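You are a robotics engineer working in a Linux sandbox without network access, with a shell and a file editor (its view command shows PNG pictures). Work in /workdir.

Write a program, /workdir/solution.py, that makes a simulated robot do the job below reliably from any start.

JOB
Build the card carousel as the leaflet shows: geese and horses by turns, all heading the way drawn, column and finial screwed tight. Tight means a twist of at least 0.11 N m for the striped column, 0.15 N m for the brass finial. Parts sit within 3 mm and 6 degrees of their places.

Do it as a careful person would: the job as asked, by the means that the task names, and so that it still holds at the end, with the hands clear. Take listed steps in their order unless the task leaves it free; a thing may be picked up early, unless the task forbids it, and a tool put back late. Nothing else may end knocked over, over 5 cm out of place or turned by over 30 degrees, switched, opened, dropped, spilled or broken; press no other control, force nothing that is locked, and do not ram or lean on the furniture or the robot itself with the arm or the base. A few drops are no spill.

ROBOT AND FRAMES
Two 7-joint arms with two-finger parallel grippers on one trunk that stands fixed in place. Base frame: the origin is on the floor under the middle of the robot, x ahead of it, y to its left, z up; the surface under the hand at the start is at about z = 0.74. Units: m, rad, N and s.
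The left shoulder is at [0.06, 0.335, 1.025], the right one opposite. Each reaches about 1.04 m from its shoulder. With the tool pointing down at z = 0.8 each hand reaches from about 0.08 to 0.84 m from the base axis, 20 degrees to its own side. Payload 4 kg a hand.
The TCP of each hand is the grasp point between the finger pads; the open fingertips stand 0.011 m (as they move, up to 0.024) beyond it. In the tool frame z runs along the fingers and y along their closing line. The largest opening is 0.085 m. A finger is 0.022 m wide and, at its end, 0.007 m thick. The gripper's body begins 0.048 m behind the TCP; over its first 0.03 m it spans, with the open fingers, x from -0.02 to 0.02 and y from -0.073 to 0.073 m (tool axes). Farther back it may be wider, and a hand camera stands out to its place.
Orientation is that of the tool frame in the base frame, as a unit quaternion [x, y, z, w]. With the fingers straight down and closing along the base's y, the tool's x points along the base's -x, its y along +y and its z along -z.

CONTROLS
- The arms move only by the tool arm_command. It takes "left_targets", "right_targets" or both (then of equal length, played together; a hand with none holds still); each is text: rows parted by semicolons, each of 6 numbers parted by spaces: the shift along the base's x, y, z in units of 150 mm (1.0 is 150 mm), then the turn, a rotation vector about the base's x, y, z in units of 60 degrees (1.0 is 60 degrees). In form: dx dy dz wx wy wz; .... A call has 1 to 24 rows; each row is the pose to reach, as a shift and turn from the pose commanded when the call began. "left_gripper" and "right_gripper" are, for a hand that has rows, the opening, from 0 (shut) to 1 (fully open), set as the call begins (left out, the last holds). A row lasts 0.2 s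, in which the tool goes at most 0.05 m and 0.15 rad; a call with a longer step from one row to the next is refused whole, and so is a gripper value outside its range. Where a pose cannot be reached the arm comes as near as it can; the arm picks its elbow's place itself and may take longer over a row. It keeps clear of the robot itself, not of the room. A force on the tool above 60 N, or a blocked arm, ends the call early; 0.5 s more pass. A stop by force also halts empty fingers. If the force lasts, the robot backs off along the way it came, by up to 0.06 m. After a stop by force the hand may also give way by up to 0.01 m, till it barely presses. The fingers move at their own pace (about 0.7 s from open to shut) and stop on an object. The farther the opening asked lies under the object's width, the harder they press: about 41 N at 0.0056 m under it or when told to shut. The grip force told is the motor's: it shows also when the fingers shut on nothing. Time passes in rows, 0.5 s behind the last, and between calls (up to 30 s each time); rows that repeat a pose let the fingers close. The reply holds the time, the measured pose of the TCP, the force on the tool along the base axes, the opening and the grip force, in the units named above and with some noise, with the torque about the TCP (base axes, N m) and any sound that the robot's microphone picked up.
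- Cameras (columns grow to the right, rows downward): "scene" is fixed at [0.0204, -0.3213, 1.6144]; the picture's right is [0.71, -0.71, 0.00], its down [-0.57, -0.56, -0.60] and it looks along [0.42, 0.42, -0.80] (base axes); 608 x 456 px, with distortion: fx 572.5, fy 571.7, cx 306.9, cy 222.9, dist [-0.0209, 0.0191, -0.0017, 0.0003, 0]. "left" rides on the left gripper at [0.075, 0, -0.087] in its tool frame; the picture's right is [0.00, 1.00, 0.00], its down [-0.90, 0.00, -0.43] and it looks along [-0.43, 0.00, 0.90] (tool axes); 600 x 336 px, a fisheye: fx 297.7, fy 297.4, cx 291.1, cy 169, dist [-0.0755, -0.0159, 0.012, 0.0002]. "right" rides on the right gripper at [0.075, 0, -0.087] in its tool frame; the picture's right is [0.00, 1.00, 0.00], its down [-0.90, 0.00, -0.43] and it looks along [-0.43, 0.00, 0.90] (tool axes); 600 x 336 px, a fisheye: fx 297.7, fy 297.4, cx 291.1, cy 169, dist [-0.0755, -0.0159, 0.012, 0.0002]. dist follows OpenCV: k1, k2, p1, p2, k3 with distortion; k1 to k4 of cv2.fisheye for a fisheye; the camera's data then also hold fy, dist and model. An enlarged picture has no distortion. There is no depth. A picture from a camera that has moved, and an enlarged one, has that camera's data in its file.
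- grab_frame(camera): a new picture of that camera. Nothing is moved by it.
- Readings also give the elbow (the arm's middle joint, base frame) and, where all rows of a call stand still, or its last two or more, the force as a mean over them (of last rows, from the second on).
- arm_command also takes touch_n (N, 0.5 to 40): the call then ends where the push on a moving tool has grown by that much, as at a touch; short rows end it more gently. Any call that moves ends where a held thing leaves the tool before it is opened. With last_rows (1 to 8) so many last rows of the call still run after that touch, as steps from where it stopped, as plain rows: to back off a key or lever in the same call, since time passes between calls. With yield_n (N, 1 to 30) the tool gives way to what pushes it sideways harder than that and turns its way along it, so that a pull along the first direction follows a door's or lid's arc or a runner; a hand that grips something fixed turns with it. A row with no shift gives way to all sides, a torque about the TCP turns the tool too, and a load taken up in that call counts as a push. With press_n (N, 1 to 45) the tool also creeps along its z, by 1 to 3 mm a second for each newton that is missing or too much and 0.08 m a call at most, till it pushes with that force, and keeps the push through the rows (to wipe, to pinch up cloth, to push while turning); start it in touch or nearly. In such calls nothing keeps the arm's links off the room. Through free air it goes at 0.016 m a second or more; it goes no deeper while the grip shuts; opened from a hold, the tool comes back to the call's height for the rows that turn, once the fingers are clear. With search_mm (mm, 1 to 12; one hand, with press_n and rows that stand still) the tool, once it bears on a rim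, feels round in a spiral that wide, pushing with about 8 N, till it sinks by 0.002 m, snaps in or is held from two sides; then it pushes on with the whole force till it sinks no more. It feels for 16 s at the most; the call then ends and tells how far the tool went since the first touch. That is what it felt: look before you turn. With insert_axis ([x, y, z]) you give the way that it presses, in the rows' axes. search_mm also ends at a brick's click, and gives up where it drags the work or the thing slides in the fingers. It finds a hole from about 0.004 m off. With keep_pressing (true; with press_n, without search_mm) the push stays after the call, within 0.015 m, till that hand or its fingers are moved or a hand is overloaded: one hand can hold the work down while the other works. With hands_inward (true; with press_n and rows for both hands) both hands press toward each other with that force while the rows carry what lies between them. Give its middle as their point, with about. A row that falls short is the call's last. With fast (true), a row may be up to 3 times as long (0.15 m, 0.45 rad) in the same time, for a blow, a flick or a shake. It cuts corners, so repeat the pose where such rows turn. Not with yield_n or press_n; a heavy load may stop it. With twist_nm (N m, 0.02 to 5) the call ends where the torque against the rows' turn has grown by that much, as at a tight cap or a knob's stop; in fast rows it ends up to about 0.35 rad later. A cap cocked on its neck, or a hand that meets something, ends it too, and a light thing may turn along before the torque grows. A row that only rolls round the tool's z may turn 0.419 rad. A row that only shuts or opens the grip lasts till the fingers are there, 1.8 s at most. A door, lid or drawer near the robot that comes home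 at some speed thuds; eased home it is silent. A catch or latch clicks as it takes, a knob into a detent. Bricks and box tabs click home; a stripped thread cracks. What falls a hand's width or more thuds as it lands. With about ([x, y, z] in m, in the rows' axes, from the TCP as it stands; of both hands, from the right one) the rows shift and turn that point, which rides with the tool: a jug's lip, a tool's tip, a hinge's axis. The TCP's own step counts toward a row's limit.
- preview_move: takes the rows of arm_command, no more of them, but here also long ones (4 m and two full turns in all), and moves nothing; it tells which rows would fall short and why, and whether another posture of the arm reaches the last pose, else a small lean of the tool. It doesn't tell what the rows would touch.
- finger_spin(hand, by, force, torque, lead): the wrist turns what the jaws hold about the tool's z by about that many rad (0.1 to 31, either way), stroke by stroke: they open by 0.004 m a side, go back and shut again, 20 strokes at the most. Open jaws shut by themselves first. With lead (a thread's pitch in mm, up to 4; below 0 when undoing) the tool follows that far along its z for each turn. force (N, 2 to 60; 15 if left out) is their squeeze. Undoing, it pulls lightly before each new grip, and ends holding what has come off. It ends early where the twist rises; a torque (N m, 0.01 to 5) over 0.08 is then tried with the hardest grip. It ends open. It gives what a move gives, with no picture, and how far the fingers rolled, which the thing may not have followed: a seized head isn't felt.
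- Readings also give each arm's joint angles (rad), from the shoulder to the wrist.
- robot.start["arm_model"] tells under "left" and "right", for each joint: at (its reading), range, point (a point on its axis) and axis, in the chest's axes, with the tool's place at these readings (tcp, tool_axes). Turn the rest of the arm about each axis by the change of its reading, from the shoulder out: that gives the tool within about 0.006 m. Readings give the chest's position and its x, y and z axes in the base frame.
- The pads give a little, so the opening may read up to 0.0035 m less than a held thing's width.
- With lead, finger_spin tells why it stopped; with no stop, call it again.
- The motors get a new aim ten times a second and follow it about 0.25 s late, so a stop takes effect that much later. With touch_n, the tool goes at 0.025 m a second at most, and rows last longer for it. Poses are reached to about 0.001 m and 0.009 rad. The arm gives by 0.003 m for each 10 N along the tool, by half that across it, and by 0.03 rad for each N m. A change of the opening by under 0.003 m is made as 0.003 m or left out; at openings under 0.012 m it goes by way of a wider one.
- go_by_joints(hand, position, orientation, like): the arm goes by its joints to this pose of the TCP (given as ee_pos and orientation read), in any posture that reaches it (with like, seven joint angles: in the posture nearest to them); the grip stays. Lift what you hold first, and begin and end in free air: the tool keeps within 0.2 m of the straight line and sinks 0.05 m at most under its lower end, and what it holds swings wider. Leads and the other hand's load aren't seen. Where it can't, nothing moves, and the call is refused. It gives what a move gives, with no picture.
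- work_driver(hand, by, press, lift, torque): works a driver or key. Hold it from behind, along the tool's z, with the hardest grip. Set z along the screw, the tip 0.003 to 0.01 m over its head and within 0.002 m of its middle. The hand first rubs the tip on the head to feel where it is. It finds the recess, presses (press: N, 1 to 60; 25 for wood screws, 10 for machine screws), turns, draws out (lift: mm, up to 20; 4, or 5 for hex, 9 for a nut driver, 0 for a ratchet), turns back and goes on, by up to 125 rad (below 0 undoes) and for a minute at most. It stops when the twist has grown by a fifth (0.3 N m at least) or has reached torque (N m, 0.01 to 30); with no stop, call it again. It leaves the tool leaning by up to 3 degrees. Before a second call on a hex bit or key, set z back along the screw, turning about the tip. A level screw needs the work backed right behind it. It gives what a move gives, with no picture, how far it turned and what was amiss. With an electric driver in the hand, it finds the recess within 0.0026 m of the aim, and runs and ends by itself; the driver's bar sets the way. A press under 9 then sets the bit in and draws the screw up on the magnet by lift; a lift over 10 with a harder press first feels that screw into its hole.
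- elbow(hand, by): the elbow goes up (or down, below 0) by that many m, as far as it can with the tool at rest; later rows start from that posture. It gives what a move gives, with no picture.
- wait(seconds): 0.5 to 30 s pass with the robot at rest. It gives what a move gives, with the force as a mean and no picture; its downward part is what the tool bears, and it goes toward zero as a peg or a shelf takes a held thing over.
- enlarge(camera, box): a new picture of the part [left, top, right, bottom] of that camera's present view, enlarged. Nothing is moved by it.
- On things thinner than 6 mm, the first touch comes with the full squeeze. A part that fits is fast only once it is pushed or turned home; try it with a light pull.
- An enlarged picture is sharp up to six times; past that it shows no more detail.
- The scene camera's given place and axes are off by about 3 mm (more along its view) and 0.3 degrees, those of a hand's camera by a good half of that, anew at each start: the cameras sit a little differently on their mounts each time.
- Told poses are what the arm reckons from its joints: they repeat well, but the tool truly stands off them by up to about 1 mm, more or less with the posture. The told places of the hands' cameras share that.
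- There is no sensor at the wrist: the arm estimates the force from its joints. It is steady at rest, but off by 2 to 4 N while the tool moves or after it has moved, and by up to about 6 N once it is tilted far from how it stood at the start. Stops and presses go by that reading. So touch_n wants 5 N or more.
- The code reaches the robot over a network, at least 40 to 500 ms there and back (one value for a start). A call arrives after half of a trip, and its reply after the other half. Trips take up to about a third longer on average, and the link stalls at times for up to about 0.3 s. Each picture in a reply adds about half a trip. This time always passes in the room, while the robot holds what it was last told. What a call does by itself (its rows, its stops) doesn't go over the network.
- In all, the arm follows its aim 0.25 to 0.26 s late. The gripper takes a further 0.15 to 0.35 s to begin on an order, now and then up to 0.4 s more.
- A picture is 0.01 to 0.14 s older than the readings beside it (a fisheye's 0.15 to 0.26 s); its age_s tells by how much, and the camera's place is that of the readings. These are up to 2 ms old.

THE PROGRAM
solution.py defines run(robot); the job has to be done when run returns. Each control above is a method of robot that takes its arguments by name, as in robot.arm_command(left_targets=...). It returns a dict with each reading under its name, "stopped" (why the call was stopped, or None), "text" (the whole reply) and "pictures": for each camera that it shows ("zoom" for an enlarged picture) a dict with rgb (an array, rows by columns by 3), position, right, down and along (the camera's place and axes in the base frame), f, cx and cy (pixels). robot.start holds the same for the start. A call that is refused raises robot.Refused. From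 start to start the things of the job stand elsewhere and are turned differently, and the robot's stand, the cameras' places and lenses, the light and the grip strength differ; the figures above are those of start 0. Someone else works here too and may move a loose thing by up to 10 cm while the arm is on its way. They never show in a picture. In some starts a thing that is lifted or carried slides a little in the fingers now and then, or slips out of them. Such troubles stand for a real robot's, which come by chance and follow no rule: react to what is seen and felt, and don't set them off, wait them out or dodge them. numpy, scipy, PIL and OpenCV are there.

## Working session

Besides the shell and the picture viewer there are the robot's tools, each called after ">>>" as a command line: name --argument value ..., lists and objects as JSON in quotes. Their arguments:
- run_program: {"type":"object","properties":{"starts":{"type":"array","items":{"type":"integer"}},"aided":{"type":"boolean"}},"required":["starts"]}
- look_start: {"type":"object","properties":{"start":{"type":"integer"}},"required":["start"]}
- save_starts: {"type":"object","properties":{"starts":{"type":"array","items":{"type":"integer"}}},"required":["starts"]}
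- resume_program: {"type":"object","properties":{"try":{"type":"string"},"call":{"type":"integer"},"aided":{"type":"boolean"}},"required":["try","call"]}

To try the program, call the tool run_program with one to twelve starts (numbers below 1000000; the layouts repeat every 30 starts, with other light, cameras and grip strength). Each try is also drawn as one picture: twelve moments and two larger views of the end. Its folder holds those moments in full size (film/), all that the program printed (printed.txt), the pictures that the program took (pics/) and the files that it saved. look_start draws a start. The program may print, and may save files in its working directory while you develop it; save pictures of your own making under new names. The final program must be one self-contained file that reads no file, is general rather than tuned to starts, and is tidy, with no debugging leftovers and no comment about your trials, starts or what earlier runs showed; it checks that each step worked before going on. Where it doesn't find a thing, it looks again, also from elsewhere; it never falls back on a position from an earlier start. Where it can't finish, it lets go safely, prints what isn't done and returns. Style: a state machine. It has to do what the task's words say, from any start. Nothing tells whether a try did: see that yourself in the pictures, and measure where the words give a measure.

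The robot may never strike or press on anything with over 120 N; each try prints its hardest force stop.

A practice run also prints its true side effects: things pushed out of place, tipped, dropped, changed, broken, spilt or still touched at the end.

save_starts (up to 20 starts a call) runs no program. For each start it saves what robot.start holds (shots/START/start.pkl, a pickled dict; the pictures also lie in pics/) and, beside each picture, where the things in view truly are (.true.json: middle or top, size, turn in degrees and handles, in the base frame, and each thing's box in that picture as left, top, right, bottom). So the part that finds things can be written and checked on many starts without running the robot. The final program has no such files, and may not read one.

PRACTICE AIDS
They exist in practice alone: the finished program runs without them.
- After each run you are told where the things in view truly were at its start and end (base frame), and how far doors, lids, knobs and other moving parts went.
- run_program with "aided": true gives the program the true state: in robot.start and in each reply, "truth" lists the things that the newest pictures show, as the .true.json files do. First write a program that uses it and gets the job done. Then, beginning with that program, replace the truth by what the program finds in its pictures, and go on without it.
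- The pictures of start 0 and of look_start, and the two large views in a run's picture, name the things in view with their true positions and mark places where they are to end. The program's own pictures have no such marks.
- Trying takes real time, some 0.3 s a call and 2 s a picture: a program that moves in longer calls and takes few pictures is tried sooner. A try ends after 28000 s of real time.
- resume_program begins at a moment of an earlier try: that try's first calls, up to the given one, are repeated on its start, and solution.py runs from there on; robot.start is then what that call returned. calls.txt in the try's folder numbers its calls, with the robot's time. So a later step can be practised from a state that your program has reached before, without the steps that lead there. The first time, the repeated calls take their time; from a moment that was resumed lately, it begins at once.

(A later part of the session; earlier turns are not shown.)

View /workdir/out/m.png

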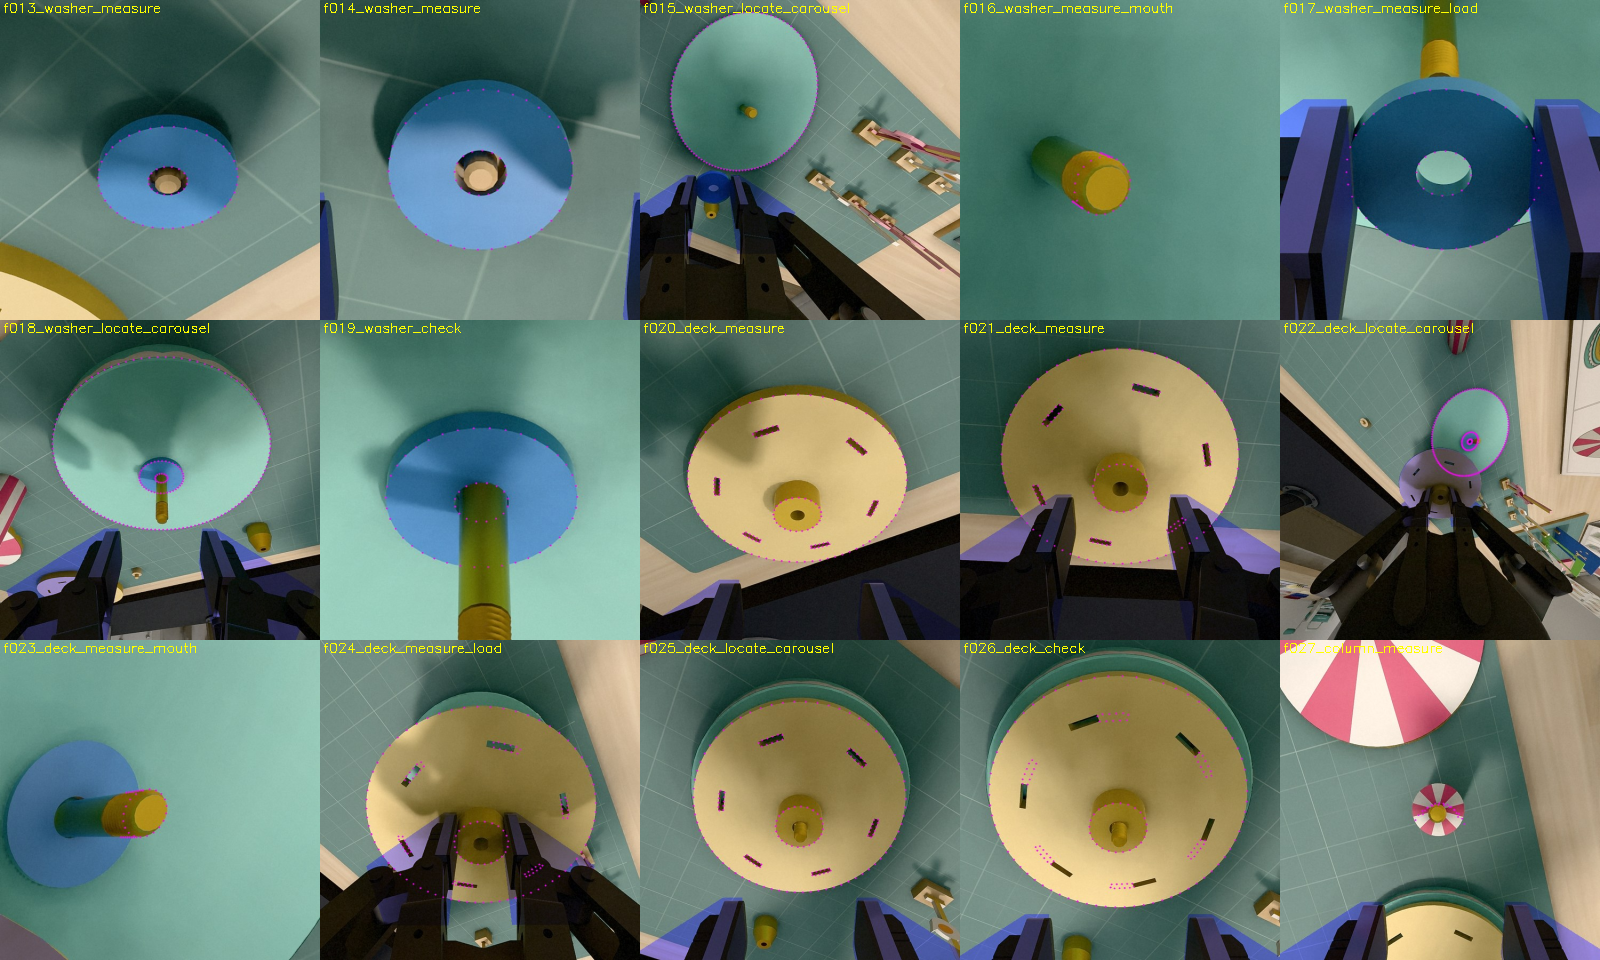

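```bash
cd /workdir; wc -l src/*.py; cat src/00_head.py src/10_vision.py
```

```text
  181 src/00_head.py
  207 src/10_vision.py
  127 src/15_survey.py
  116 src/20_shapes.py
  181 src/25_kinds.py
  173 src/30_hand.py
  153 src/35_room.py
  139 src/40_plan.py
  411 src/50_job.py
 1688 total
"""Builds the card carousel of the leaflet, with two arms and their hand cameras.

The program is a state machine that takes each part of the leaflet through the states PICK, MOUNT,
SCREW and CHECK. Parts are spotted by their colours in wide pictures and measured by their outlines
in enlarged ones. A state that does not work out raises Trouble, which leads to RECOVER.

Lengths are in metres and angles in radians, in the robot's base frame.
"""
from collections import Counter
from dataclasses import dataclass, field
from enum import Enum, auto
from functools import lru_cache
from typing import Callable

import cv2
import numpy as np
from scipy.ndimage import gaussian_filter1d
from scipy.optimize import least_squares
from scipy.spatial.transform import Rotation

MM = 0.001
DEG = np.pi / 180
EX, EY, EZ = np.eye(3)

# The workplace.
TABLE_Z, MAT_Z = 0.740, 0.749
MAT_HALF = np.array([165, 390]) * MM
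LEAFLET_HALF_WIDTH, LEAFLET_LENGTH, LEAFLET_LEAN = 210 * MM, 305 * MM, 30 * DEG
HOLDER_TOP = MAT_Z + 11 * MM

# The kit.
BASE_RADIUS, BASE_HEIGHT, BASE_BEVEL = 76 * MM, 20 * MM, 2 * MM
SHAFT_RADIUS, SHAFT_BEVEL, SPINDLE_LENGTH, BORE_RADIUS = 4 * MM, 1 * MM, 43 * MM, 4.5 * MM
WASHER_RADIUS, WASHER_HEIGHT = 16 * MM, 4 * MM
DECK_RADIUS, DECK_HEIGHT, DECK_HUB_RADIUS, DECK_HUB_HEIGHT = 70 * MM, 10 * MM, 15 * MM, 16 * MM
SLOT_CIRCLE, SLOT_LENGTH, SLOT_WIDTH = 52 * MM, 14.6 * MM, 3.3 * MM
COLUMN_RADIUS, COLUMN_HEIGHT, ROD_LENGTH = 15 * MM, 81 * MM, 50 * MM
CANOPY_RADIUS, CANOPY_RIM, CANOPY_HEIGHT = 78 * MM, 6 * MM, 48 * MM
CANOPY_HUB_RADIUS, CANOPY_HUB_HEIGHT = 12 * MM, 14 * MM
FINIAL_RADIUS, FINIAL_WAIST, FINIAL_HEIGHT = 12 * MM, 14 * MM, 27 * MM
FINIAL_TOP_RADIUS, FINIAL_BORE = 7 * MM, 2.75 * MM
FIGURE_HEIGHT, FIGURE_THICKNESS, TAB_LENGTH = 92 * MM, 3 * MM, 9.6 * MM
FLAG_RADIUS, FLAG_LENGTH = 2.5 * MM, 57 * MM

# Heights in the finished carousel.
BASE_TOP = MAT_Z + BASE_HEIGHT
SPINDLE_TOP = BASE_TOP + SPINDLE_LENGTH
DECK_TOP = BASE_TOP + WASHER_HEIGHT + DECK_HEIGHT
COLUMN_TOP = DECK_TOP + DECK_HUB_HEIGHT + 0.5 * MM + COLUMN_HEIGHT
ROD_TOP = COLUMN_TOP + ROD_LENGTH
CANOPY_TOP = COLUMN_TOP + 38 * MM
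FINIAL_TOP = CANOPY_TOP + FINIAL_HEIGHT
FLAG_DEPTH = 10 * MM
THREAD_LENGTH = 3.5 * MM

# The robot.
SHOULDER = {"left": np.array([0.06, 0.335, 1.025]), "right": np.array([0.06, -0.335, 1.025])}
UPPER_ARM, FOREARM, WRIST_TO_TCP = 0.4207, 0.3144, 0.3095
FULL_OPENING, FINGER_WIDTH = 85 * MM, 22 * MM


class Trouble(Exception):
    """A step did not work out."""


# ---------------------------------------------------------------- geometry

def unit(v):
    return np.asarray(v, float) / np.linalg.norm(v, axis=-1, keepdims=True)


def dot(a, b):
    return (a * b).sum(-1)


def heading(angle):
    """The level unit vector at this angle from the base's x."""
    return np.array([np.cos(angle), np.sin(angle), 0.0])


def bearing(v):
    return np.arctan2(v[1], v[0])


def wrap(angle, period=2 * np.pi):
    return (angle + period / 2) % period - period / 2


def angle_about(axis, a, b):
    """The angle from a to b, both square to the axis."""
    return np.arctan2(dot(np.cross(a, b), axis), dot(a, b))


def at_height(point, z):
    return np.array([point[0], point[1], z])


def level_distance(a, b):
    return np.hypot(a[0] - b[0], a[1] - b[1])


def turn(vector):
    """The rotation matrix of a rotation vector."""
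    return cv2.Rodrigues(np.asarray(vector, float))[0]


def turn_vector(matrix):
    return Rotation.from_matrix(matrix).as_rotvec()


def turn_onto(a, b):
    """The least rotation that takes direction a to direction b."""
    axis = np.cross(unit(a), unit(b))
    sine = np.linalg.norm(axis)
    return turn(axis / max(sine, 1e-12) * np.arctan2(sine, unit(a) @ unit(b)))


def tool_axes(yaw, tilt=0.0):
    """Fingers down, camera towards the robot; leant by tilt to the camera's side, then yawed."""
    return turn(yaw * EZ) @ turn(-tilt * EY) @ np.diag([-1.0, 1.0, -1.0])


def millimetres(*values):
    return np.array(values, float) * MM


def degrees(start, stop, step):
    return np.arange(start, stop, step) * DEG


class Pose:
    """A rigid frame: its origin p and the matrix R whose columns are its axes."""

    def __init__(self, p=(0, 0, 0), R=np.eye(3)):
        self.p, self.R = np.array(p, float), np.array(R, float)

    @staticmethod
    def stack(poses):
        """Many poses as one, so that they can be multiplied from the right at once."""
        return Pose([pose.p for pose in poses], [pose.R for pose in poses])

    def __matmul__(self, other):
        return Pose(self.p + self.R @ other.p, self.R @ other.R)

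    def point(self, local):
        return self.p + np.asarray(local, float) @ self.R.T

    def inverse(self):
        return Pose(-self.R.T @ self.p, self.R.T)

    def shifted(self, by):
        return Pose(self.p + by, self.R)

    def turned(self, vector, pivot):
        rotation = turn(vector)
        return Pose(pivot + rotation @ (self.p - pivot), rotation @ self.R)

    def nudged(self, six):
        """Shifted and turned a little in its own axes."""
        return self @ Pose(six[:3], turn(six[3:]))

    def spun(self, angle):
        """Turned about the upright through its origin."""
        return self.turned(angle * EZ, self.p)

    def erect(self):
        """Turned the least way that makes z point up."""
        return Pose(self.p, turn_onto(self.R[:, 2], EZ) @ self.R)

    @property
    def lean(self):
        return np.arccos(np.clip(self.R[2, 2], -1, 1))

    @property
    def yaw(self):
        return bearing(self.R[:, 1]) - np.pi / 2


CAMERA = Pose([0.075, 0.0, -0.0877], np.array([[0, 1, 0], [-0.9028, 0, -0.43], [-0.43, 0, 0.9028]]).T)




# ---------------------------------------------------------------- pictures

def through_fisheye(local, distortion):
    """Where points in a fisheye camera's axes are seen, in focal lengths from the picture's middle."""
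    angle = np.minimum(np.arctan2(np.hypot(local[..., 0], local[..., 1]), local[..., 2]), 1.4)
    bent = angle * np.polyval(np.append(distortion[::-1], 1), angle ** 2)
    return bent[..., None] * unit(local[..., :2] + 1e-9)


class View:
    """A picture of a hand's camera, whole (a fisheye) or enlarged, with the poses of camera and tool."""

    def __init__(self, picture, mount_error):
        self.rgb = picture["rgb"].astype(np.float32)
        axes = np.array([picture["right"], picture["down"], picture["along"]]).T
        self.told = Pose(picture["position"], Rotation.from_matrix(axes).as_matrix())
        self.tool = self.told @ CAMERA.inverse()
        self.f = picture["f"]
        self.middle = np.array([picture["cx"], picture["cy"]])
        self.fisheye = picture["dist"] if picture.get("model") == "fisheye" else None
        self.set_mount(mount_error)

    def set_mount(self, mount_error):
        self.camera = self.told.nudged(mount_error)
        self.eye = self.camera.p

    def project(self, points):
        local = (np.asarray(points) - self.eye) @ self.camera.R
        if self.fisheye is not None:
            return self.f * through_fisheye(local, self.fisheye) + self.middle
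        return self.f * local[..., :2] / np.maximum(local[..., 2:], 1e-3) + self.middle

    def pixels_per_metre(self, point):
        return self.f / max((point - self.eye) @ self.camera.R[:, 2], 1e-3)

    def sample(self, pixels, image=None):
        """The values at these pixels; NaN outside the picture."""
        image = self.rgb if image is None else image
        flat = np.asarray(pixels, np.float32).reshape(-1, 2)
        padded = np.pad(flat, ((0, -len(flat) % 1024), (0, 0))).reshape(-1, 1024, 2)
        values = cv2.remap(image, padded, None, cv2.INTER_LINEAR, borderValue=(np.nan,) * 4)
        return values.reshape((-1,) + image.shape[2:])[:len(flat)].reshape(np.shape(pixels)[:-1] + image.shape[2:])

    def colours(self, points):
        return self.sample(self.project(points))

    def blind(self, points):
        """Takes out of the picture what lies behind the body that these points span."""
        ahead = points[(points - self.eye) @ self.camera.R[:, 2] > 10 * MM]
        hidden = np.zeros(self.rgb.shape[:2], np.uint8)
        if len(ahead) > 2:
            cv2.fillConvexPoly(hidden, cv2.convexHull(self.project(ahead).astype(np.int32)), 1)
        self.rgb[hidden > 0] = np.nan


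# ---------------------------------------------------------------- outlines
# An outline is an array (n, 2, 3): points on the edges of a part, each with its edge's direction.
# A shape is a function that gives a part's outline as an eye sees it, both in the part's frame.

def arc(centre, radius, count, start=0.0, end=2 * np.pi):
    angle = start + (np.arange(count) + 0.5) * (end - start) / count
    outward = np.stack([np.cos(angle), np.sin(angle), 0 * angle], 1)
    return np.stack([np.asarray(centre) + radius * outward, np.cross(EZ, outward)], 1)


def circle(z, radius, count):
    return arc(z * EZ, radius, count)


def line(a, b, count):
    a, b = np.asarray(a, float), np.asarray(b, float)
    share = (np.arange(count)[:, None] + 0.5) / count
    return np.stack([a + share * (b - a), np.tile(unit(b - a), (count, 1))], 1)


def polygon(corners, spacing):
    """The edges from corner to corner."""
    return np.concatenate([line(a, b, max(1, int(np.linalg.norm(b - a) / spacing)))
                           for a, b in zip(corners[:-1], corners[1:])])


def flanks(eye, radius, low, high, count):
    """The two sides of a cylinder about z, as seen from the eye; none if it is seen end on."""
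    off_axis = np.hypot(eye[0], eye[1])
    if off_axis < radius + 0.1 * abs(eye[2] - high):
        return np.zeros((0, 2, 3))
    sides = [radius * heading(bearing(eye) + sign * np.arccos(radius / off_axis)) for sign in (-1, 1)]
    return np.concatenate([line(side + low * EZ, side + high * EZ, count) for side in sides])


def facing_arc(eye, z, radius, count, far=False, half_span=75 * DEG):
    """The part of a circle about z that is nearest to the eye, or farthest from it."""
    middle = bearing(eye) + (np.pi if far else 0.0)
    return arc(z * EZ, radius, count, middle - half_span, middle + half_span)


def placed(outline, pose):
    return np.stack([pose.point(outline[:, 0]), outline[:, 1] @ pose.R.T], 1)


def raised(shape, z):
    return lambda eye: placed(shape(eye - z * EZ), Pose(z * EZ))


def joined(*shapes):
    return lambda eye: np.concatenate([shape(eye) for shape in shapes])


def seen_outline(shape, pose, view):
    return placed(shape(pose.inverse().point(view.eye)), pose)


def image_normals(view, outline):
    pixels = view.project(outline[:, 0])
    along = unit(view.project(outline[:, 0] + 1e-4 * outline[:, 1]) - pixels + 1e-12)
    return pixels, along, np.stack([along[:, 1], -along[:, 0]], 1)


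class Edges:
    """For each point of an outline, the picture's edge that lies across it within reach (pixels)."""

    def __init__(self, view, outline, reach):
        pixels, along, self.normals = image_normals(view, outline)
        steps = np.arange(-reach - 2.5, reach + 2.51, 0.5)
        grid = (pixels[:, None, None] + steps[:, None, None] * self.normals[:, None, None]
                + np.array([-1.5, 0, 1.5])[:, None] * along[:, None, None])
        profile = np.sqrt(view.sample(grid).mean(2) + 8)
        slope = np.linalg.norm(gaussian_filter1d(profile, 2, axis=1, order=1), axis=2)[:, 4:-4]
        steps = steps[4:-4]
        self.in_view = np.isfinite(slope).all(1)
        slope = np.nan_to_num(slope)
        peak = (slope[:, 1:-1] >= slope[:, :-2]) & (slope[:, 1:-1] > slope[:, 2:])
        merit = peak * np.minimum(slope[:, 1:-1], 0.5) * (1 - 0.5 * (steps[1:-1] / reach) ** 2)
        best, rows = merit.argmax(1) + 1, np.arange(len(pixels))
        before, top, after = (slope[rows, best + k] for k in (-1, 0, 1))
        offset = steps[best] + 0.25 * (before - after) / np.minimum(before - 2 * top + after, -1e-9)
        self.found = self.in_view & peak.any(1) & (top > 0.05)
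        self.pixels = pixels + np.where(self.found, offset, 0)[:, None] * self.normals

    def misfit(self, view, outline):
        return ((view.project(outline[:, 0]) - self.pixels) * self.normals).sum(1)[self.found]


def fit(view, shape, pose, freedom, frame=None):
    """Fits a part's outline to the picture's edges.

    freedom holds how far the pose may be off, as three shifts and three turns in the frame's axes
    and about its origin. Returns the pose and the share of the outline that has an edge on it.
    """
    frame = frame or Pose(pose.p)
    freedom = np.asarray(freedom, float)
    free = freedom > 0
    in_frame = frame.inverse() @ pose

    def posed(values):
        six = np.zeros(6)
        six[free] = values * freedom[free]
        return frame.nudged(six) @ in_frame

    def misfits(values):
        return edges.misfit(view, placed(outline, posed(values)))

    values, scale = np.zeros(free.sum()), view.pixels_per_metre(pose.p)
    for reach in (1.5 * MM, 0.7 * MM, 0.4 * MM):
        span = max(2.0, np.ceil(reach * scale))
        outline = shape(posed(values).inverse().point(view.eye))
        edges = Edges(view, placed(outline, posed(values)), span)
        values = least_squares(lambda x: np.append(misfits(x) / max(0.5, 0.2 * span), x), values,
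                               loss="cauchy", max_nfev=25).x
    on_edge = np.abs(misfits(values)) < max(0.9, 0.2 * MM * scale)
    return posed(values), on_edge.sum() / max(edges.in_view.sum(), 0.6 * len(outline))


def grid(step, *spans):
    """Shifts on a grid that reaches to either side along each of the spanning vectors."""
    shifts = np.zeros((1, 3))
    for span in spans:
        count = round(np.linalg.norm(span) / step)
        shifts = (shifts[:, None] + np.arange(-count, count + 1)[:, None] * step * unit(span)).reshape(-1, 3)
    return shifts


def slide(view, shape, poses, step, spans, blank=None):
    """Shifts a part's outline from each of the poses over a grid, to where it lies best on the edges.

    blank is a further outline, on which no edges should lie.
    """
    blur = max(1.0, 0.5 * step * view.pixels_per_metre(poses[0].p))
    smooth = cv2.GaussianBlur(np.sqrt(view.rgb + 8), (0, 0), blur)
    across, down = (cv2.Sobel(smooth, cv2.CV_32F, dx, 1 - dx) * blur / 8 for dx in (1, 0))
    shifts = grid(step, *spans)

    def on_edges(outline):
        normals = image_normals(view, outline)[2]
        pixels = view.project(outline[:, 0] + shifts[:, None])
        slope = view.sample(pixels, across) * normals[:, :1] + view.sample(pixels, down) * normals[:, 1:]
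        strength = np.nan_to_num(np.linalg.norm(slope, axis=2))
        return (strength / (strength + 0.3)).mean(1)

    scores = np.array([on_edges(seen_outline(shape, pose, view))
                       - (0.4 * on_edges(seen_outline(blank, pose, view)) if blank else 0) for pose in poses])
    which, where = np.unravel_index(scores.argmax(), scores.shape)
    return poses[which].shifted(shifts[where])
```

```bash
cd /workdir; cat src/15_survey.py src/20_shapes.py src/25_kinds.py
```

```text
# ---------------------------------------------------------------- the survey

WORK_AREA = ((0.13, 0.97), (-0.60, 0.56))
CELL = 2 * MM
MAT_TINT = np.array([-0.23, -0.03])


def above(value, limit, softness=0.05):
    return np.clip(0.5 + (value - limit) / (2 * softness), 0, 1)


def tints(rgb):
    """Lightness, and red and blue against green, all as logarithms."""
    logs = np.log(rgb + 5)
    return logs.mean(-1), logs[..., 0] - logs[..., 1], logs[..., 2] - logs[..., 1]


def colour_cast(views):
    """A camera's colour cast, from the mat: it is the least red thing that fills much of the work area."""
    x, y = np.meshgrid(np.arange(0.25, 0.65, 0.01), np.arange(-0.4, 0.4, 0.01))
    ground = np.stack([x, y, np.full_like(x, MAT_Z)], -1).reshape(-1, 3)
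    rgb = np.concatenate([v.colours(ground)[v.sample(v.project(ground), unhidden(v)) > 0.5] for v in views])
    _, red, blue = tints(rgb[rgb.max(1) > 50])
    on_mat = red < np.percentile(red, 25) + 0.1
    return np.array([np.median(red[on_mat]), np.median(blue[on_mat])]) - MAT_TINT


def unhidden(view):
    """1 where a whole picture shows the room, 0 at the open fingers and the dark border."""
    down, across = np.indices(view.rgb.shape[:2]) - view.middle[::-1, None, None]
    fingers = (down > 0.1 * view.f) & (np.abs(across) > 0.27 * view.f)
    return (~fingers & (np.hypot(across, down) < 0.9 * view.f)).astype(np.float32)


def colour_layers(view, cast):
    """For each colour of the kit, how far each pixel shows it."""
    light, red, blue = tints(view.rgb)
    red, blue = red - cast[0], blue - cast[1]
    lit = above(view.rgb.max(2), 30, 10) * unhidden(view)
    green = above(-red, 0.12) * above(-blue, -0.1) * above(blue, -0.25) * lit
    mat_light = np.median(light[green > 0.5]) if (green > 0.5).any() else 0.0
    layers = {
        "green": green,
        "mint": green * above(light - mat_light - 2.5 * (red - MAT_TINT[0]), 0.38, 0.12),
        "blue": above(blue, 0.12) * above(blue - red, 0.2),
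        "red": above(red, 0.42, 0.1) * above(blue, -0.02),
        "pink": above(red, 0.16) * above(blue, -0.08),
        "white": above(-np.abs(red), -0.14) * above(-np.abs(blue), -0.13),
        "wood": above(red, 0.02) * above(-blue, 0.1),
        "yellow": above(red, -0.02) * above(-blue, 0.2) * above(-blue - red, 0.02),
        "gold": above(red, -0.02) * above(-blue, 0.4, 0.12) * above(-blue - red, 0.15),
    }
    return {name: (layer * lit).astype(np.float32) for name, layer in layers.items()}


class Patch:
    """Points of a part, of which at least a share show one of some colours (or, if not wanted, none of them)."""

    def __init__(self, colours, points, share=1.0, wanted=True):
        self.colours, self.points = colours, np.atleast_2d(points)
        self.share, self.wanted = share, wanted


class Survey:
    """Whole pictures from several places, laid together over the work area at any height."""

    def __init__(self, views, casts):
        self.views = views
        self.layers = [colour_layers(view, cast) for view, cast in zip(views, casts)]
        self.coarse = [np.arange(low, high, 4 * CELL) for low, high in WORK_AREA]
        self.size = tuple(4 * len(axis) for axis in self.coarse)
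        self.corner = np.array([low for low, _ in WORK_AREA]) - 1.5 * CELL
        self.lookups, self.maps = {}, {}

    def level(self, colours, z):
        """Maps over x and y of how far these colours are seen at a height, and of what is seen at all."""
        step = int(round((z - MAT_Z) / (4 * MM)))
        if step not in self.lookups:
            x, y = np.meshgrid(*self.coarse, indexing="ij")
            grid = np.stack([x, y, np.full_like(x, MAT_Z + step * 4 * MM)], -1)
            lookups = [cv2.resize(v.project(grid).astype(np.float32), self.size[::-1]) for v in self.views]
            weights = [cv2.remap(unhidden(v), at, None, cv2.INTER_LINEAR) for v, at in zip(self.views, lookups)]
            self.lookups[step] = lookups, sum(weights)
        lookups, weight = self.lookups[step]
        if (colours, step) not in self.maps:
            shown = sum(cv2.remap(np.minimum(sum(layers[c] for c in colours.split()), 1), at, None, cv2.INTER_LINEAR)
                        for layers, at in zip(self.layers, lookups))
            self.maps[colours, step] = shown / np.maximum(weight, 1)
        return self.maps[colours, step], np.minimum(weight, 1)

    def match(self, patches, pose):
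        """A map of how well the patches fit, for every shift of the pose in x and y."""
        total = np.ones(self.size, np.float32)
        for patch in patches:
            shown, seen = np.zeros((2,) + self.size, np.float32)
            for point in pose.point(patch.points):
                offsets = np.round(point[:2] / CELL).astype(int)
                to = tuple(slice(max(-k, 0), n - max(k, 0)) for k, n in zip(offsets, self.size))
                source = tuple(slice(max(k, 0), n - max(-k, 0)) for k, n in zip(offsets, self.size))
                colour, known = self.level(patch.colours, point[2])
                shown[to] += colour[source]
                seen[to] += known[source]
            share = shown / np.maximum(seen, 0.6 * len(patch.points))
            total *= 0.02 + 0.98 * np.minimum((share if patch.wanted else 1 - share) / patch.share, 1)
        return total

    def search(self, patches, attitudes, allowed=None, count=1, apart=30 * MM):
        """The best places of a part as (merit, pose), best first.

        attitudes are poses over the origin; allowed tells of points whether the part may be there.
        """
        best, which = np.zeros(self.size, np.float32), np.zeros(self.size, int)
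        for k, attitude in enumerate(attitudes):
            merit = cv2.GaussianBlur(self.match(patches, attitude), (0, 0), 0.7)
            which[merit > best] = k
            best = np.maximum(best, merit)
        places = np.dstack([*(np.indices(self.size) * CELL + self.corner[:, None, None]), np.zeros(self.size)])
        if allowed:
            best[~allowed(places)] = 0
        found = []
        for _ in range(count):
            cell = np.unravel_index(best.argmax(), self.size)
            found.append((best[cell], attitudes[which[cell]].shifted(places[cell])))
            cv2.circle(best, (int(cell[1]), int(cell[0])), int(apart / CELL), 0, -1)
        return found




# ---------------------------------------------------------------- the parts' shapes
# A part's origin is the middle of its foot, and its z points up as it is mounted.

def base_shape(eye):
    return circle(BASE_HEIGHT - BASE_BEVEL, BASE_RADIUS, 120)


def shaft_shape(eye):
    """The tip of the spindle or of the column's rod, with the origin at its end."""
    return np.concatenate([circle(-SHAFT_BEVEL, SHAFT_RADIUS, 20), flanks(eye, SHAFT_RADIUS, -10 * MM, -2 * MM, 8)])


def washer_shape(eye):
    return np.concatenate([circle(WASHER_HEIGHT, WASHER_RADIUS, 40), circle(WASHER_HEIGHT, BORE_RADIUS, 16)])


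def slot_shape(eye):
    """A slot in the deck, in the frame of the figure that stands in it."""
    corners = np.array([(1, 1), (-1, 1), (-1, -1), (1, -1), (1, 1)]) * [SLOT_LENGTH / 2, SLOT_WIDTH / 2]
    return polygon(np.column_stack([corners, np.full(5, TAB_LENGTH)]), 1.5 * MM)


# The figures' seats in the deck's frame: they head anticlockwise, as seen from above.
SEATS = [Pose(SLOT_CIRCLE * heading(a) + (DECK_HEIGHT - TAB_LENGTH) * EZ).spun(a + np.pi / 2) for a in degrees(0, 360, 60)]


def deck_shape(eye):
    hub_top = DECK_HEIGHT + DECK_HUB_HEIGHT
    return np.concatenate([circle(DECK_HEIGHT, DECK_RADIUS, 70), circle(hub_top, DECK_HUB_RADIUS, 24)]
                          + [placed(slot_shape(eye)[::2], seat) for seat in SEATS])


def column_shape(eye):
    return np.concatenate([flanks(eye, COLUMN_RADIUS, 0, COLUMN_HEIGHT, 16),
                           flanks(eye, SHAFT_RADIUS, COLUMN_HEIGHT + 3 * MM, COLUMN_HEIGHT + ROD_LENGTH - 2 * MM, 10),
                           facing_arc(eye, COLUMN_HEIGHT, COLUMN_RADIUS, 12), facing_arc(eye, 0, COLUMN_RADIUS, 12)])


def canopy_shape(eye):
    return np.concatenate([circle(CANOPY_RIM, CANOPY_RADIUS, 70), circle(CANOPY_HEIGHT, CANOPY_HUB_RADIUS, 24),
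                           circle(CANOPY_HEIGHT, BORE_RADIUS, 12)])


def socket_shape(eye):
    """The finial's top with the hole for the flag, with the origin in the hole's mouth."""
    return np.concatenate([circle(0, FINIAL_TOP_RADIUS, 20), circle(0, FINIAL_BORE, 16)])


def finial_shape(eye):
    return np.concatenate([raised(socket_shape, FINIAL_HEIGHT)(eye), flanks(eye, FINIAL_RADIUS, 0, FINIAL_WAIST, 4),
                           facing_arc(eye, 0, FINIAL_RADIUS, 14)])


def in_plane(*corners):
    """Points in the plane of a flat part, from millimetres along its x and z."""
    return np.array([(x, 0, z) for x, z in corners]) * MM


def card(corners, thickness=FIGURE_THICKNESS, spacing=2.5 * MM):
    """The shape of a flat piece; its edge runs anticlockwise through the corners, seen from -y."""
    edge = polygon(corners, spacing)

    def shape(eye):
        edge_seen = dot(np.cross(edge[:, 1], -EY), eye - edge[:, 0]) > 0
        return np.concatenate([placed(edge[edge_seen != (side * eye[1] > thickness / 2)], Pose(side * thickness / 2 * EY))
                               for side in (-1, 1)])
    return shape


def both_sides(corners):
    """The shapes of an edge on the x side of a figure's pole, and of its mirror image."""
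    return card(corners, spacing=1.5 * MM), card(corners[::-1] * [-1, 1, 1], spacing=1.5 * MM)


SHOULDER_AND_POLE = joined(*both_sides(in_plane((11, 9.6), (11, 14.6), (3.5, 14.6), (3.5, 37))),
                           card(in_plane((3.5, 59), (3.5, 101.6), (-3.5, 101.6), (-3.5, 59))))
GOOSE_BODY = in_plane((-23, 58.6), (-19, 49.6), (-18.7, 46.6), (-16, 41.6), (-10, 38.6), (-2.5, 37.2), (5, 38.6),
                      (11, 42.1), (13.2, 47.1), (12.3, 50.6), (15, 57.6), (14.7, 65.1), (17.2, 66.6), (23, 67.4),
                      (16.5, 71.1), (13, 73), (9.5, 71.6), (8.2, 67.6), (8.5, 58.6), (7, 54.9), (4, 56.4), (-3, 57.2),
                      (-10, 56.3), (-16, 52.9), (-23, 58.6))
HORSE_BODY = in_plane((-20.7, 42.4), (-16, 48.1), (-14, 44.6), (-20.3, 29.6), (-18.7, 27.6), (-13, 35.6), (-10.5, 42.9),
                      (-2, 41.3), (8, 43.1), (14, 40.1), (13.3, 31.9), (15.2, 30.3), (17, 31.6), (17.8, 41.1),
                      (12.5, 45.2), (13, 48.6), (12.7, 51.6), (15.2, 59.8), (20.7, 57.9), (23.3, 61.1), (21.5, 64.4),
                      (13.3, 69.3), (9.7, 74.1), (9.2, 67.1), (7.3, 64.6), (4.5, 56.3), (-2, 57.2), (-9, 56.3),
                      (-14.5, 53.6), (-17.5, 53.4), (-22.5, 44.4), (-20.7, 42.4))


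def tab_shape(eye):
    """The foot of a figure, seen edge on."""
    side = np.sign(eye[0])
    tip = millimetres((5.5, -1.5, 2.5), (5.5, -0.6, 0), (5.5, 0.6, 0), (5.5, 1.5, 2.5)) * [side, 1, 1]
    tip[[0, 3], 0] = 7 * MM * side
    sides = [line(millimetres(11 * side, y, 9.6), millimetres(11 * side, y, 14.6), 5) for y in (-1.6, 1.6)]
    return np.concatenate([polygon(tip, 0.4 * MM)] + sides)


def beyond_tab(eye):
    """Where the sides of a figure seen edge on would run on, past its tab."""
    x = 5.5 * np.sign(eye[0])
    return np.concatenate([line(millimetres(x, y, -1), millimetres(x, y, -5), 5) for y in (-1.5, 1.5)])


def flag_shape(eye):
    pennant = card(in_plane((2.5, 22.5), (25.5, 30.5), (2.5, 38.5)), 1.5 * MM, 2 * MM)
    return np.concatenate([flanks(eye, FLAG_RADIUS, 13 * MM, FLAG_LENGTH - 2 * MM, 14), pennant(eye),
                           facing_arc(eye, FLAG_LENGTH - MM, FLAG_RADIUS, 8, far=True)])


def flag_foot_shape(eye):
    return np.concatenate([flanks(eye, FLAG_RADIUS, 2 * MM, 20 * MM, 10), facing_arc(eye, MM, FLAG_RADIUS, 12)])


def beyond_flag_foot(eye):
    return flanks(eye, FLAG_RADIUS, -6 * MM, -2 * MM, 5)


# ---------------------------------------------------------------- the kinds of parts

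class Prism:
    """A solid along z: a rectangle with these half sides, widened all round by the radius."""

    def __init__(self, low, high, radius=0.0, half=(0, 0), x=0.0):
        self.low, self.high, self.radius, self.half, self.x = low, high, radius, np.array(half), x

    def distance(self, points):
        """How far points lie outside it."""
        x, y, z = points.T
        x, y = np.maximum(np.abs(x - self.x) - self.half[0], 0), np.maximum(np.abs(y) - self.half[1], 0)
        beside = np.maximum(np.sqrt(x * x + y * y) - self.radius, 0)
        beyond = np.maximum(np.maximum(self.low - z, z - self.high), 0)
        return np.sqrt(beside * beside + beyond * beyond)

    def surface(self, spacing=12 * MM):
        corners = np.array([(1, 1, 0), (-1, 1, 0), (-1, -1, 0), (1, -1, 0), (1, 1, 0)]) * np.append(self.half, 0)
        rim = (ring(0, self.radius, max(8, int(6 * self.radius / spacing))) if self.radius
               else np.concatenate([corners[1:], polygon(corners, spacing)[:, 0]]))
        levels = np.linspace(self.low, self.high, int((self.high - self.low) / (1.5 * spacing)) + 2)
        return np.concatenate([rim + [self.x, 0, z] for z in levels])


def ring(z, radius, count):
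    return circle(z, radius, count)[:, 0]


def rings(count, *levels):
    """Points on circles about z, each given in millimetres as its height and radius."""
    return np.concatenate([ring(z * MM, radius * MM, count) for z, radius in levels])


def on_axis(*heights):
    return np.outer(heights, EZ) * MM


def fingertip_reach(opening):
    """How far the fingertips stand beyond the TCP; they swing out on a link as they shut."""
    return np.sqrt(57.5 ** 2 - (opening / MM / 2 - 5.5) ** 2) * MM - 33 * MM


def grips(width, lowest, inset, tilts, yaws=range(0, 360, 15), x=0.0):
    """Poses of the tool that hold a thing this wide with no finger lower than lowest, as (cost, pose).

    The tool's axis meets the upright through x at inset behind the fingertips. The first tilt is liked best.
    """
    choices = []
    for tilt in np.array(tilts) * DEG:
        z = lowest + inset * np.cos(tilt) + FINGER_WIDTH / 2 * abs(np.sin(tilt))
        back = Pose((inset - fingertip_reach(width)) * EZ)
        choices += [(0.7 * abs(tilt - tilts[0] * DEG), Pose([x, 0, z], tool_axes(yaw * DEG, tilt)) @ back) for yaw in yaws]
    return choices


LAID = Pose(R=turn(90 * DEG * EY))  # a round part on its side, with its top towards x


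def lying_grips(radius, along):
    """Grips on a round part that lies on its side: upright ones, and such that can stand it up."""
    return [(0.3 * cost + shallow + 1.5 * abs(roll), LAID.inverse() @ pose.turned(roll * EX, np.zeros(3)))
            for shallow, lowest in ((0, 2 * MM - radius), (0.3, -0.6 * radius))
            for yaw, tilts in ((0, (-45, -55, -35, -20, 0, 15, 30)), (180, (0, -30, -15, 20)))
            for cost, pose in grips(2 * radius, lowest, 0.7 * radius, tilts, (yaw,), along)
            for roll in degrees(-20, 21, 10)]


@dataclass(eq=False)
class Kind:
    """What is known of a part before it is seen."""
    name: str
    shape: Callable
    patches: list                       # its colours
    solids: list                        # its bulk
    seat: float                         # the height of its foot in the carousel
    rests: tuple = (MAT_Z,)             # heights at which its foot may be found
    period: float = 0.0                 # the turn after which it looks alike; 0 if it is round
    width: float = 0.0                  # between the fingers
    grips: list = field(default_factory=list)
    lying_grips: list = field(default_factory=list)
    socket: Callable = None             # the shape of what it is put on or in, with the origin at the mouth
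    mouth: float = 0.0                  # the height of that mouth
    foot: Callable = None               # for a slim part, the shape of the end that goes in
    beyond_foot: Callable = None
    twist: float = 0.0                  # with which it is tightened, in N m

    def __post_init__(self):
        self.surface = np.concatenate([solid.surface() for solid in self.solids])
        self.height = self.surface[:, 2].max()
        self.middle = self.height / 2 * EZ
        self.size = np.linalg.norm(self.surface - self.middle, axis=1).max()
        self.radius = np.linalg.norm(self.surface[:, :2], axis=1).max()

    def standing(self, step):
        """The ways in which it may stand over the origin, by steps of turn."""
        return [Pose(z * EZ).spun(yaw) for z in self.rests for yaw in np.arange(0, self.period or step, step)]

    def lying(self, step, floors=((MAT_Z + TABLE_Z) / 2,)):
        """The ways in which it may lie with its middle over the origin."""
        return [Pose((z + self.width / 2) * EZ).spun(yaw) @ LAID @ Pose(-self.middle)
                for z in floors for yaw in np.arange(0, 2 * np.pi, step) if self.lying_grips]


def figure(name, body, colour, points):
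    patches = [Patch(colour, points, 0.7), Patch("gold yellow", on_axis(24, 32, 68, 80, 94), 0.6),
               Patch("wood", millimetres((12, 6, 10), (-12, 6, 10), (12, -6, 10), (-12, -6, 10))),
               Patch("white pink", in_plane((-12, 68), (-14, 80), (14, 86)), wanted=False),
               Patch("white pink wood", rings(8, (30, 30)), 0.8, wanted=False)]
    solids = [Prism(0, TAB_LENGTH + FIGURE_HEIGHT, half=millimetres(3.5, 1.5)),
              Prism(27 * MM, 74 * MM, half=millimetres(23, 1.5))]
    return Kind(name, joined(SHOULDER_AND_POLE, card(body)), patches, solids, DECK_TOP - TAB_LENGTH,
                rests=(HOLDER_TOP - TAB_LENGTH,), period=2 * np.pi, width=FIGURE_THICKNESS,
                grips=grips(FIGURE_THICKNESS, 76 * MM, 17 * MM, (30, 20, 25, 35), (0, 180)),
                socket=raised(slot_shape, -TAB_LENGTH), mouth=DECK_TOP, foot=tab_shape, beyond_foot=beyond_tab)


BASE = Kind(
    "base", base_shape,
    [Patch("mint", np.concatenate([rings(16, (20, 70)), rings(4, (20, 35))])),
     Patch("mint", rings(16, (20, 83)), wanted=False), Patch("gold yellow", on_axis(35, 45, 55), 0.6)],
    [Prism(0, BASE_HEIGHT, BASE_RADIUS), Prism(BASE_HEIGHT, BASE_HEIGHT + SPINDLE_LENGTH, SHAFT_RADIUS)], MAT_Z)

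WASHER = Kind(
    "washer", washer_shape,
    [Patch("blue", rings(8, (4, 11))), Patch("blue", rings(8, (4, 22)), wanted=False)],
    [Prism(0, WASHER_HEIGHT, WASHER_RADIUS)], BASE_TOP, rests=(MAT_Z + 8 * MM, MAT_Z),
    width=2 * WASHER_RADIUS, grips=grips(2 * WASHER_RADIUS, 0.3 * MM, 0, (0,)), socket=shaft_shape, mouth=SPINDLE_TOP)

DECK = Kind(
    "deck", deck_shape,
    [Patch("yellow", np.concatenate([rings(16, (10, 64)), rings(6, (10, 32))])),
     Patch("yellow", rings(16, (10, 78)), wanted=False)],
    [Prism(0, DECK_HEIGHT, DECK_RADIUS), Prism(DECK_HEIGHT, DECK_HEIGHT + DECK_HUB_HEIGHT, DECK_HUB_RADIUS)],
    BASE_TOP + WASHER_HEIGHT, period=60 * DEG, width=2 * DECK_HUB_RADIUS,
    grips=grips(2 * DECK_HUB_RADIUS, DECK_HEIGHT + 2 * MM, 6 * MM, (0, -10, -20)), socket=shaft_shape, mouth=SPINDLE_TOP)

COLUMN = Kind(
    "column", column_shape,
    [Patch("red pink white", rings(4, (5, 8), (26, 8), (51, 8), (76, 8))),
     Patch("red", rings(5, (11, 7), (41, 7), (71, 7)), 0.3), Patch("gold", on_axis(92, 99, 106, 113, 120, 127), 0.6),
     Patch("red pink", np.concatenate([rings(4, (21, 32), (61, 32)), on_axis(-14, 99, 107)]), wanted=False)],
    [Prism(0, COLUMN_HEIGHT, COLUMN_RADIUS), Prism(COLUMN_HEIGHT, COLUMN_HEIGHT + ROD_LENGTH, SHAFT_RADIUS)],
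    COLUMN_TOP - COLUMN_HEIGHT, width=2 * COLUMN_RADIUS,
    grips=grips(2 * COLUMN_RADIUS, COLUMN_HEIGHT - 15 * MM, 0, (0,)), lying_grips=lying_grips(COLUMN_RADIUS, 58 * MM),
    socket=shaft_shape, mouth=SPINDLE_TOP, twist=0.2)

GOOSE = figure("goose", GOOSE_BODY, "white", in_plane((-15, 46), (-8, 41), (5, 43), (8, 50), (11.5, 62), (12, 70)))
HORSE = figure("horse", HORSE_BODY, "pink", in_plane((-10, 50), (-2, 46), (7, 49), (11, 60), (17, 63), (-15, 36)))

CANOPY = Kind(
    "canopy", canopy_shape,
    [Patch("red pink white", np.concatenate([rings(16, (9, 72)), rings(7, (23, 40))])),
     Patch("red", rings(19, (14, 60)), 0.4), Patch("red", rings(19, (6, 86)), wanted=False),
     Patch("yellow", rings(4, (48, 8)), 0.6)],
    [Prism(0, 12 * MM, CANOPY_RADIUS), Prism(12 * MM, 22 * MM, 62 * MM), Prism(22 * MM, 32 * MM, 40 * MM),
     Prism(32 * MM, CANOPY_HEIGHT, CANOPY_HUB_RADIUS)],
    CANOPY_TOP - CANOPY_HEIGHT, width=2 * CANOPY_HUB_RADIUS,
    grips=grips(2 * CANOPY_HUB_RADIUS, CANOPY_HEIGHT - CANOPY_HUB_HEIGHT + 1 * MM, 6 * MM, (0, -10, -20)),
    socket=shaft_shape, mouth=ROD_TOP)

FINIAL = Kind(
    "finial", finial_shape,
    [Patch("gold yellow", np.concatenate([rings(6, (7, 7)), rings(3, (21, 4))])), Patch("gold", rings(6, (9, 6)), 0.5),
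     Patch("yellow wood", rings(10, (7, 21)), wanted=False)],
    [Prism(0, FINIAL_WAIST, FINIAL_RADIUS), Prism(FINIAL_WAIST, FINIAL_HEIGHT, FINIAL_TOP_RADIUS)],
    CANOPY_TOP, width=2 * FINIAL_RADIUS, grips=grips(2 * FINIAL_RADIUS, 2 * MM, 0, (0,)),
    socket=shaft_shape, mouth=ROD_TOP, twist=0.22)

FLAG = Kind(
    "flag", flag_shape,
    [Patch("blue", in_plane((6, 28), (6, 33), (12, 30.5)), 0.5), Patch("wood", on_axis(18, 26, 34, 42, 50), 0.6),
     Patch("wood", rings(6, (11, 8))), Patch("wood blue", rings(8, (11, 26)), 0.8, wanted=False)],
    [Prism(0, FLAG_LENGTH, FLAG_RADIUS), Prism(22 * MM, 39 * MM, half=millimetres(12, 1), x=14 * MM)],
    FINIAL_TOP - FLAG_DEPTH, period=2 * np.pi, width=2 * FLAG_RADIUS,
    grips=grips(2 * FLAG_RADIUS, 36 * MM, 12 * MM, (20, 10, 30), (0, 180)),
    socket=socket_shape, mouth=FINIAL_TOP, foot=flag_foot_shape, beyond_foot=beyond_flag_foot)

FIGURES = (GOOSE, HORSE)
STEPS = [WASHER, DECK, COLUMN] + 3 * [GOOSE] + 3 * [HORSE] + [CANOPY, FINIAL, FLAG]
```

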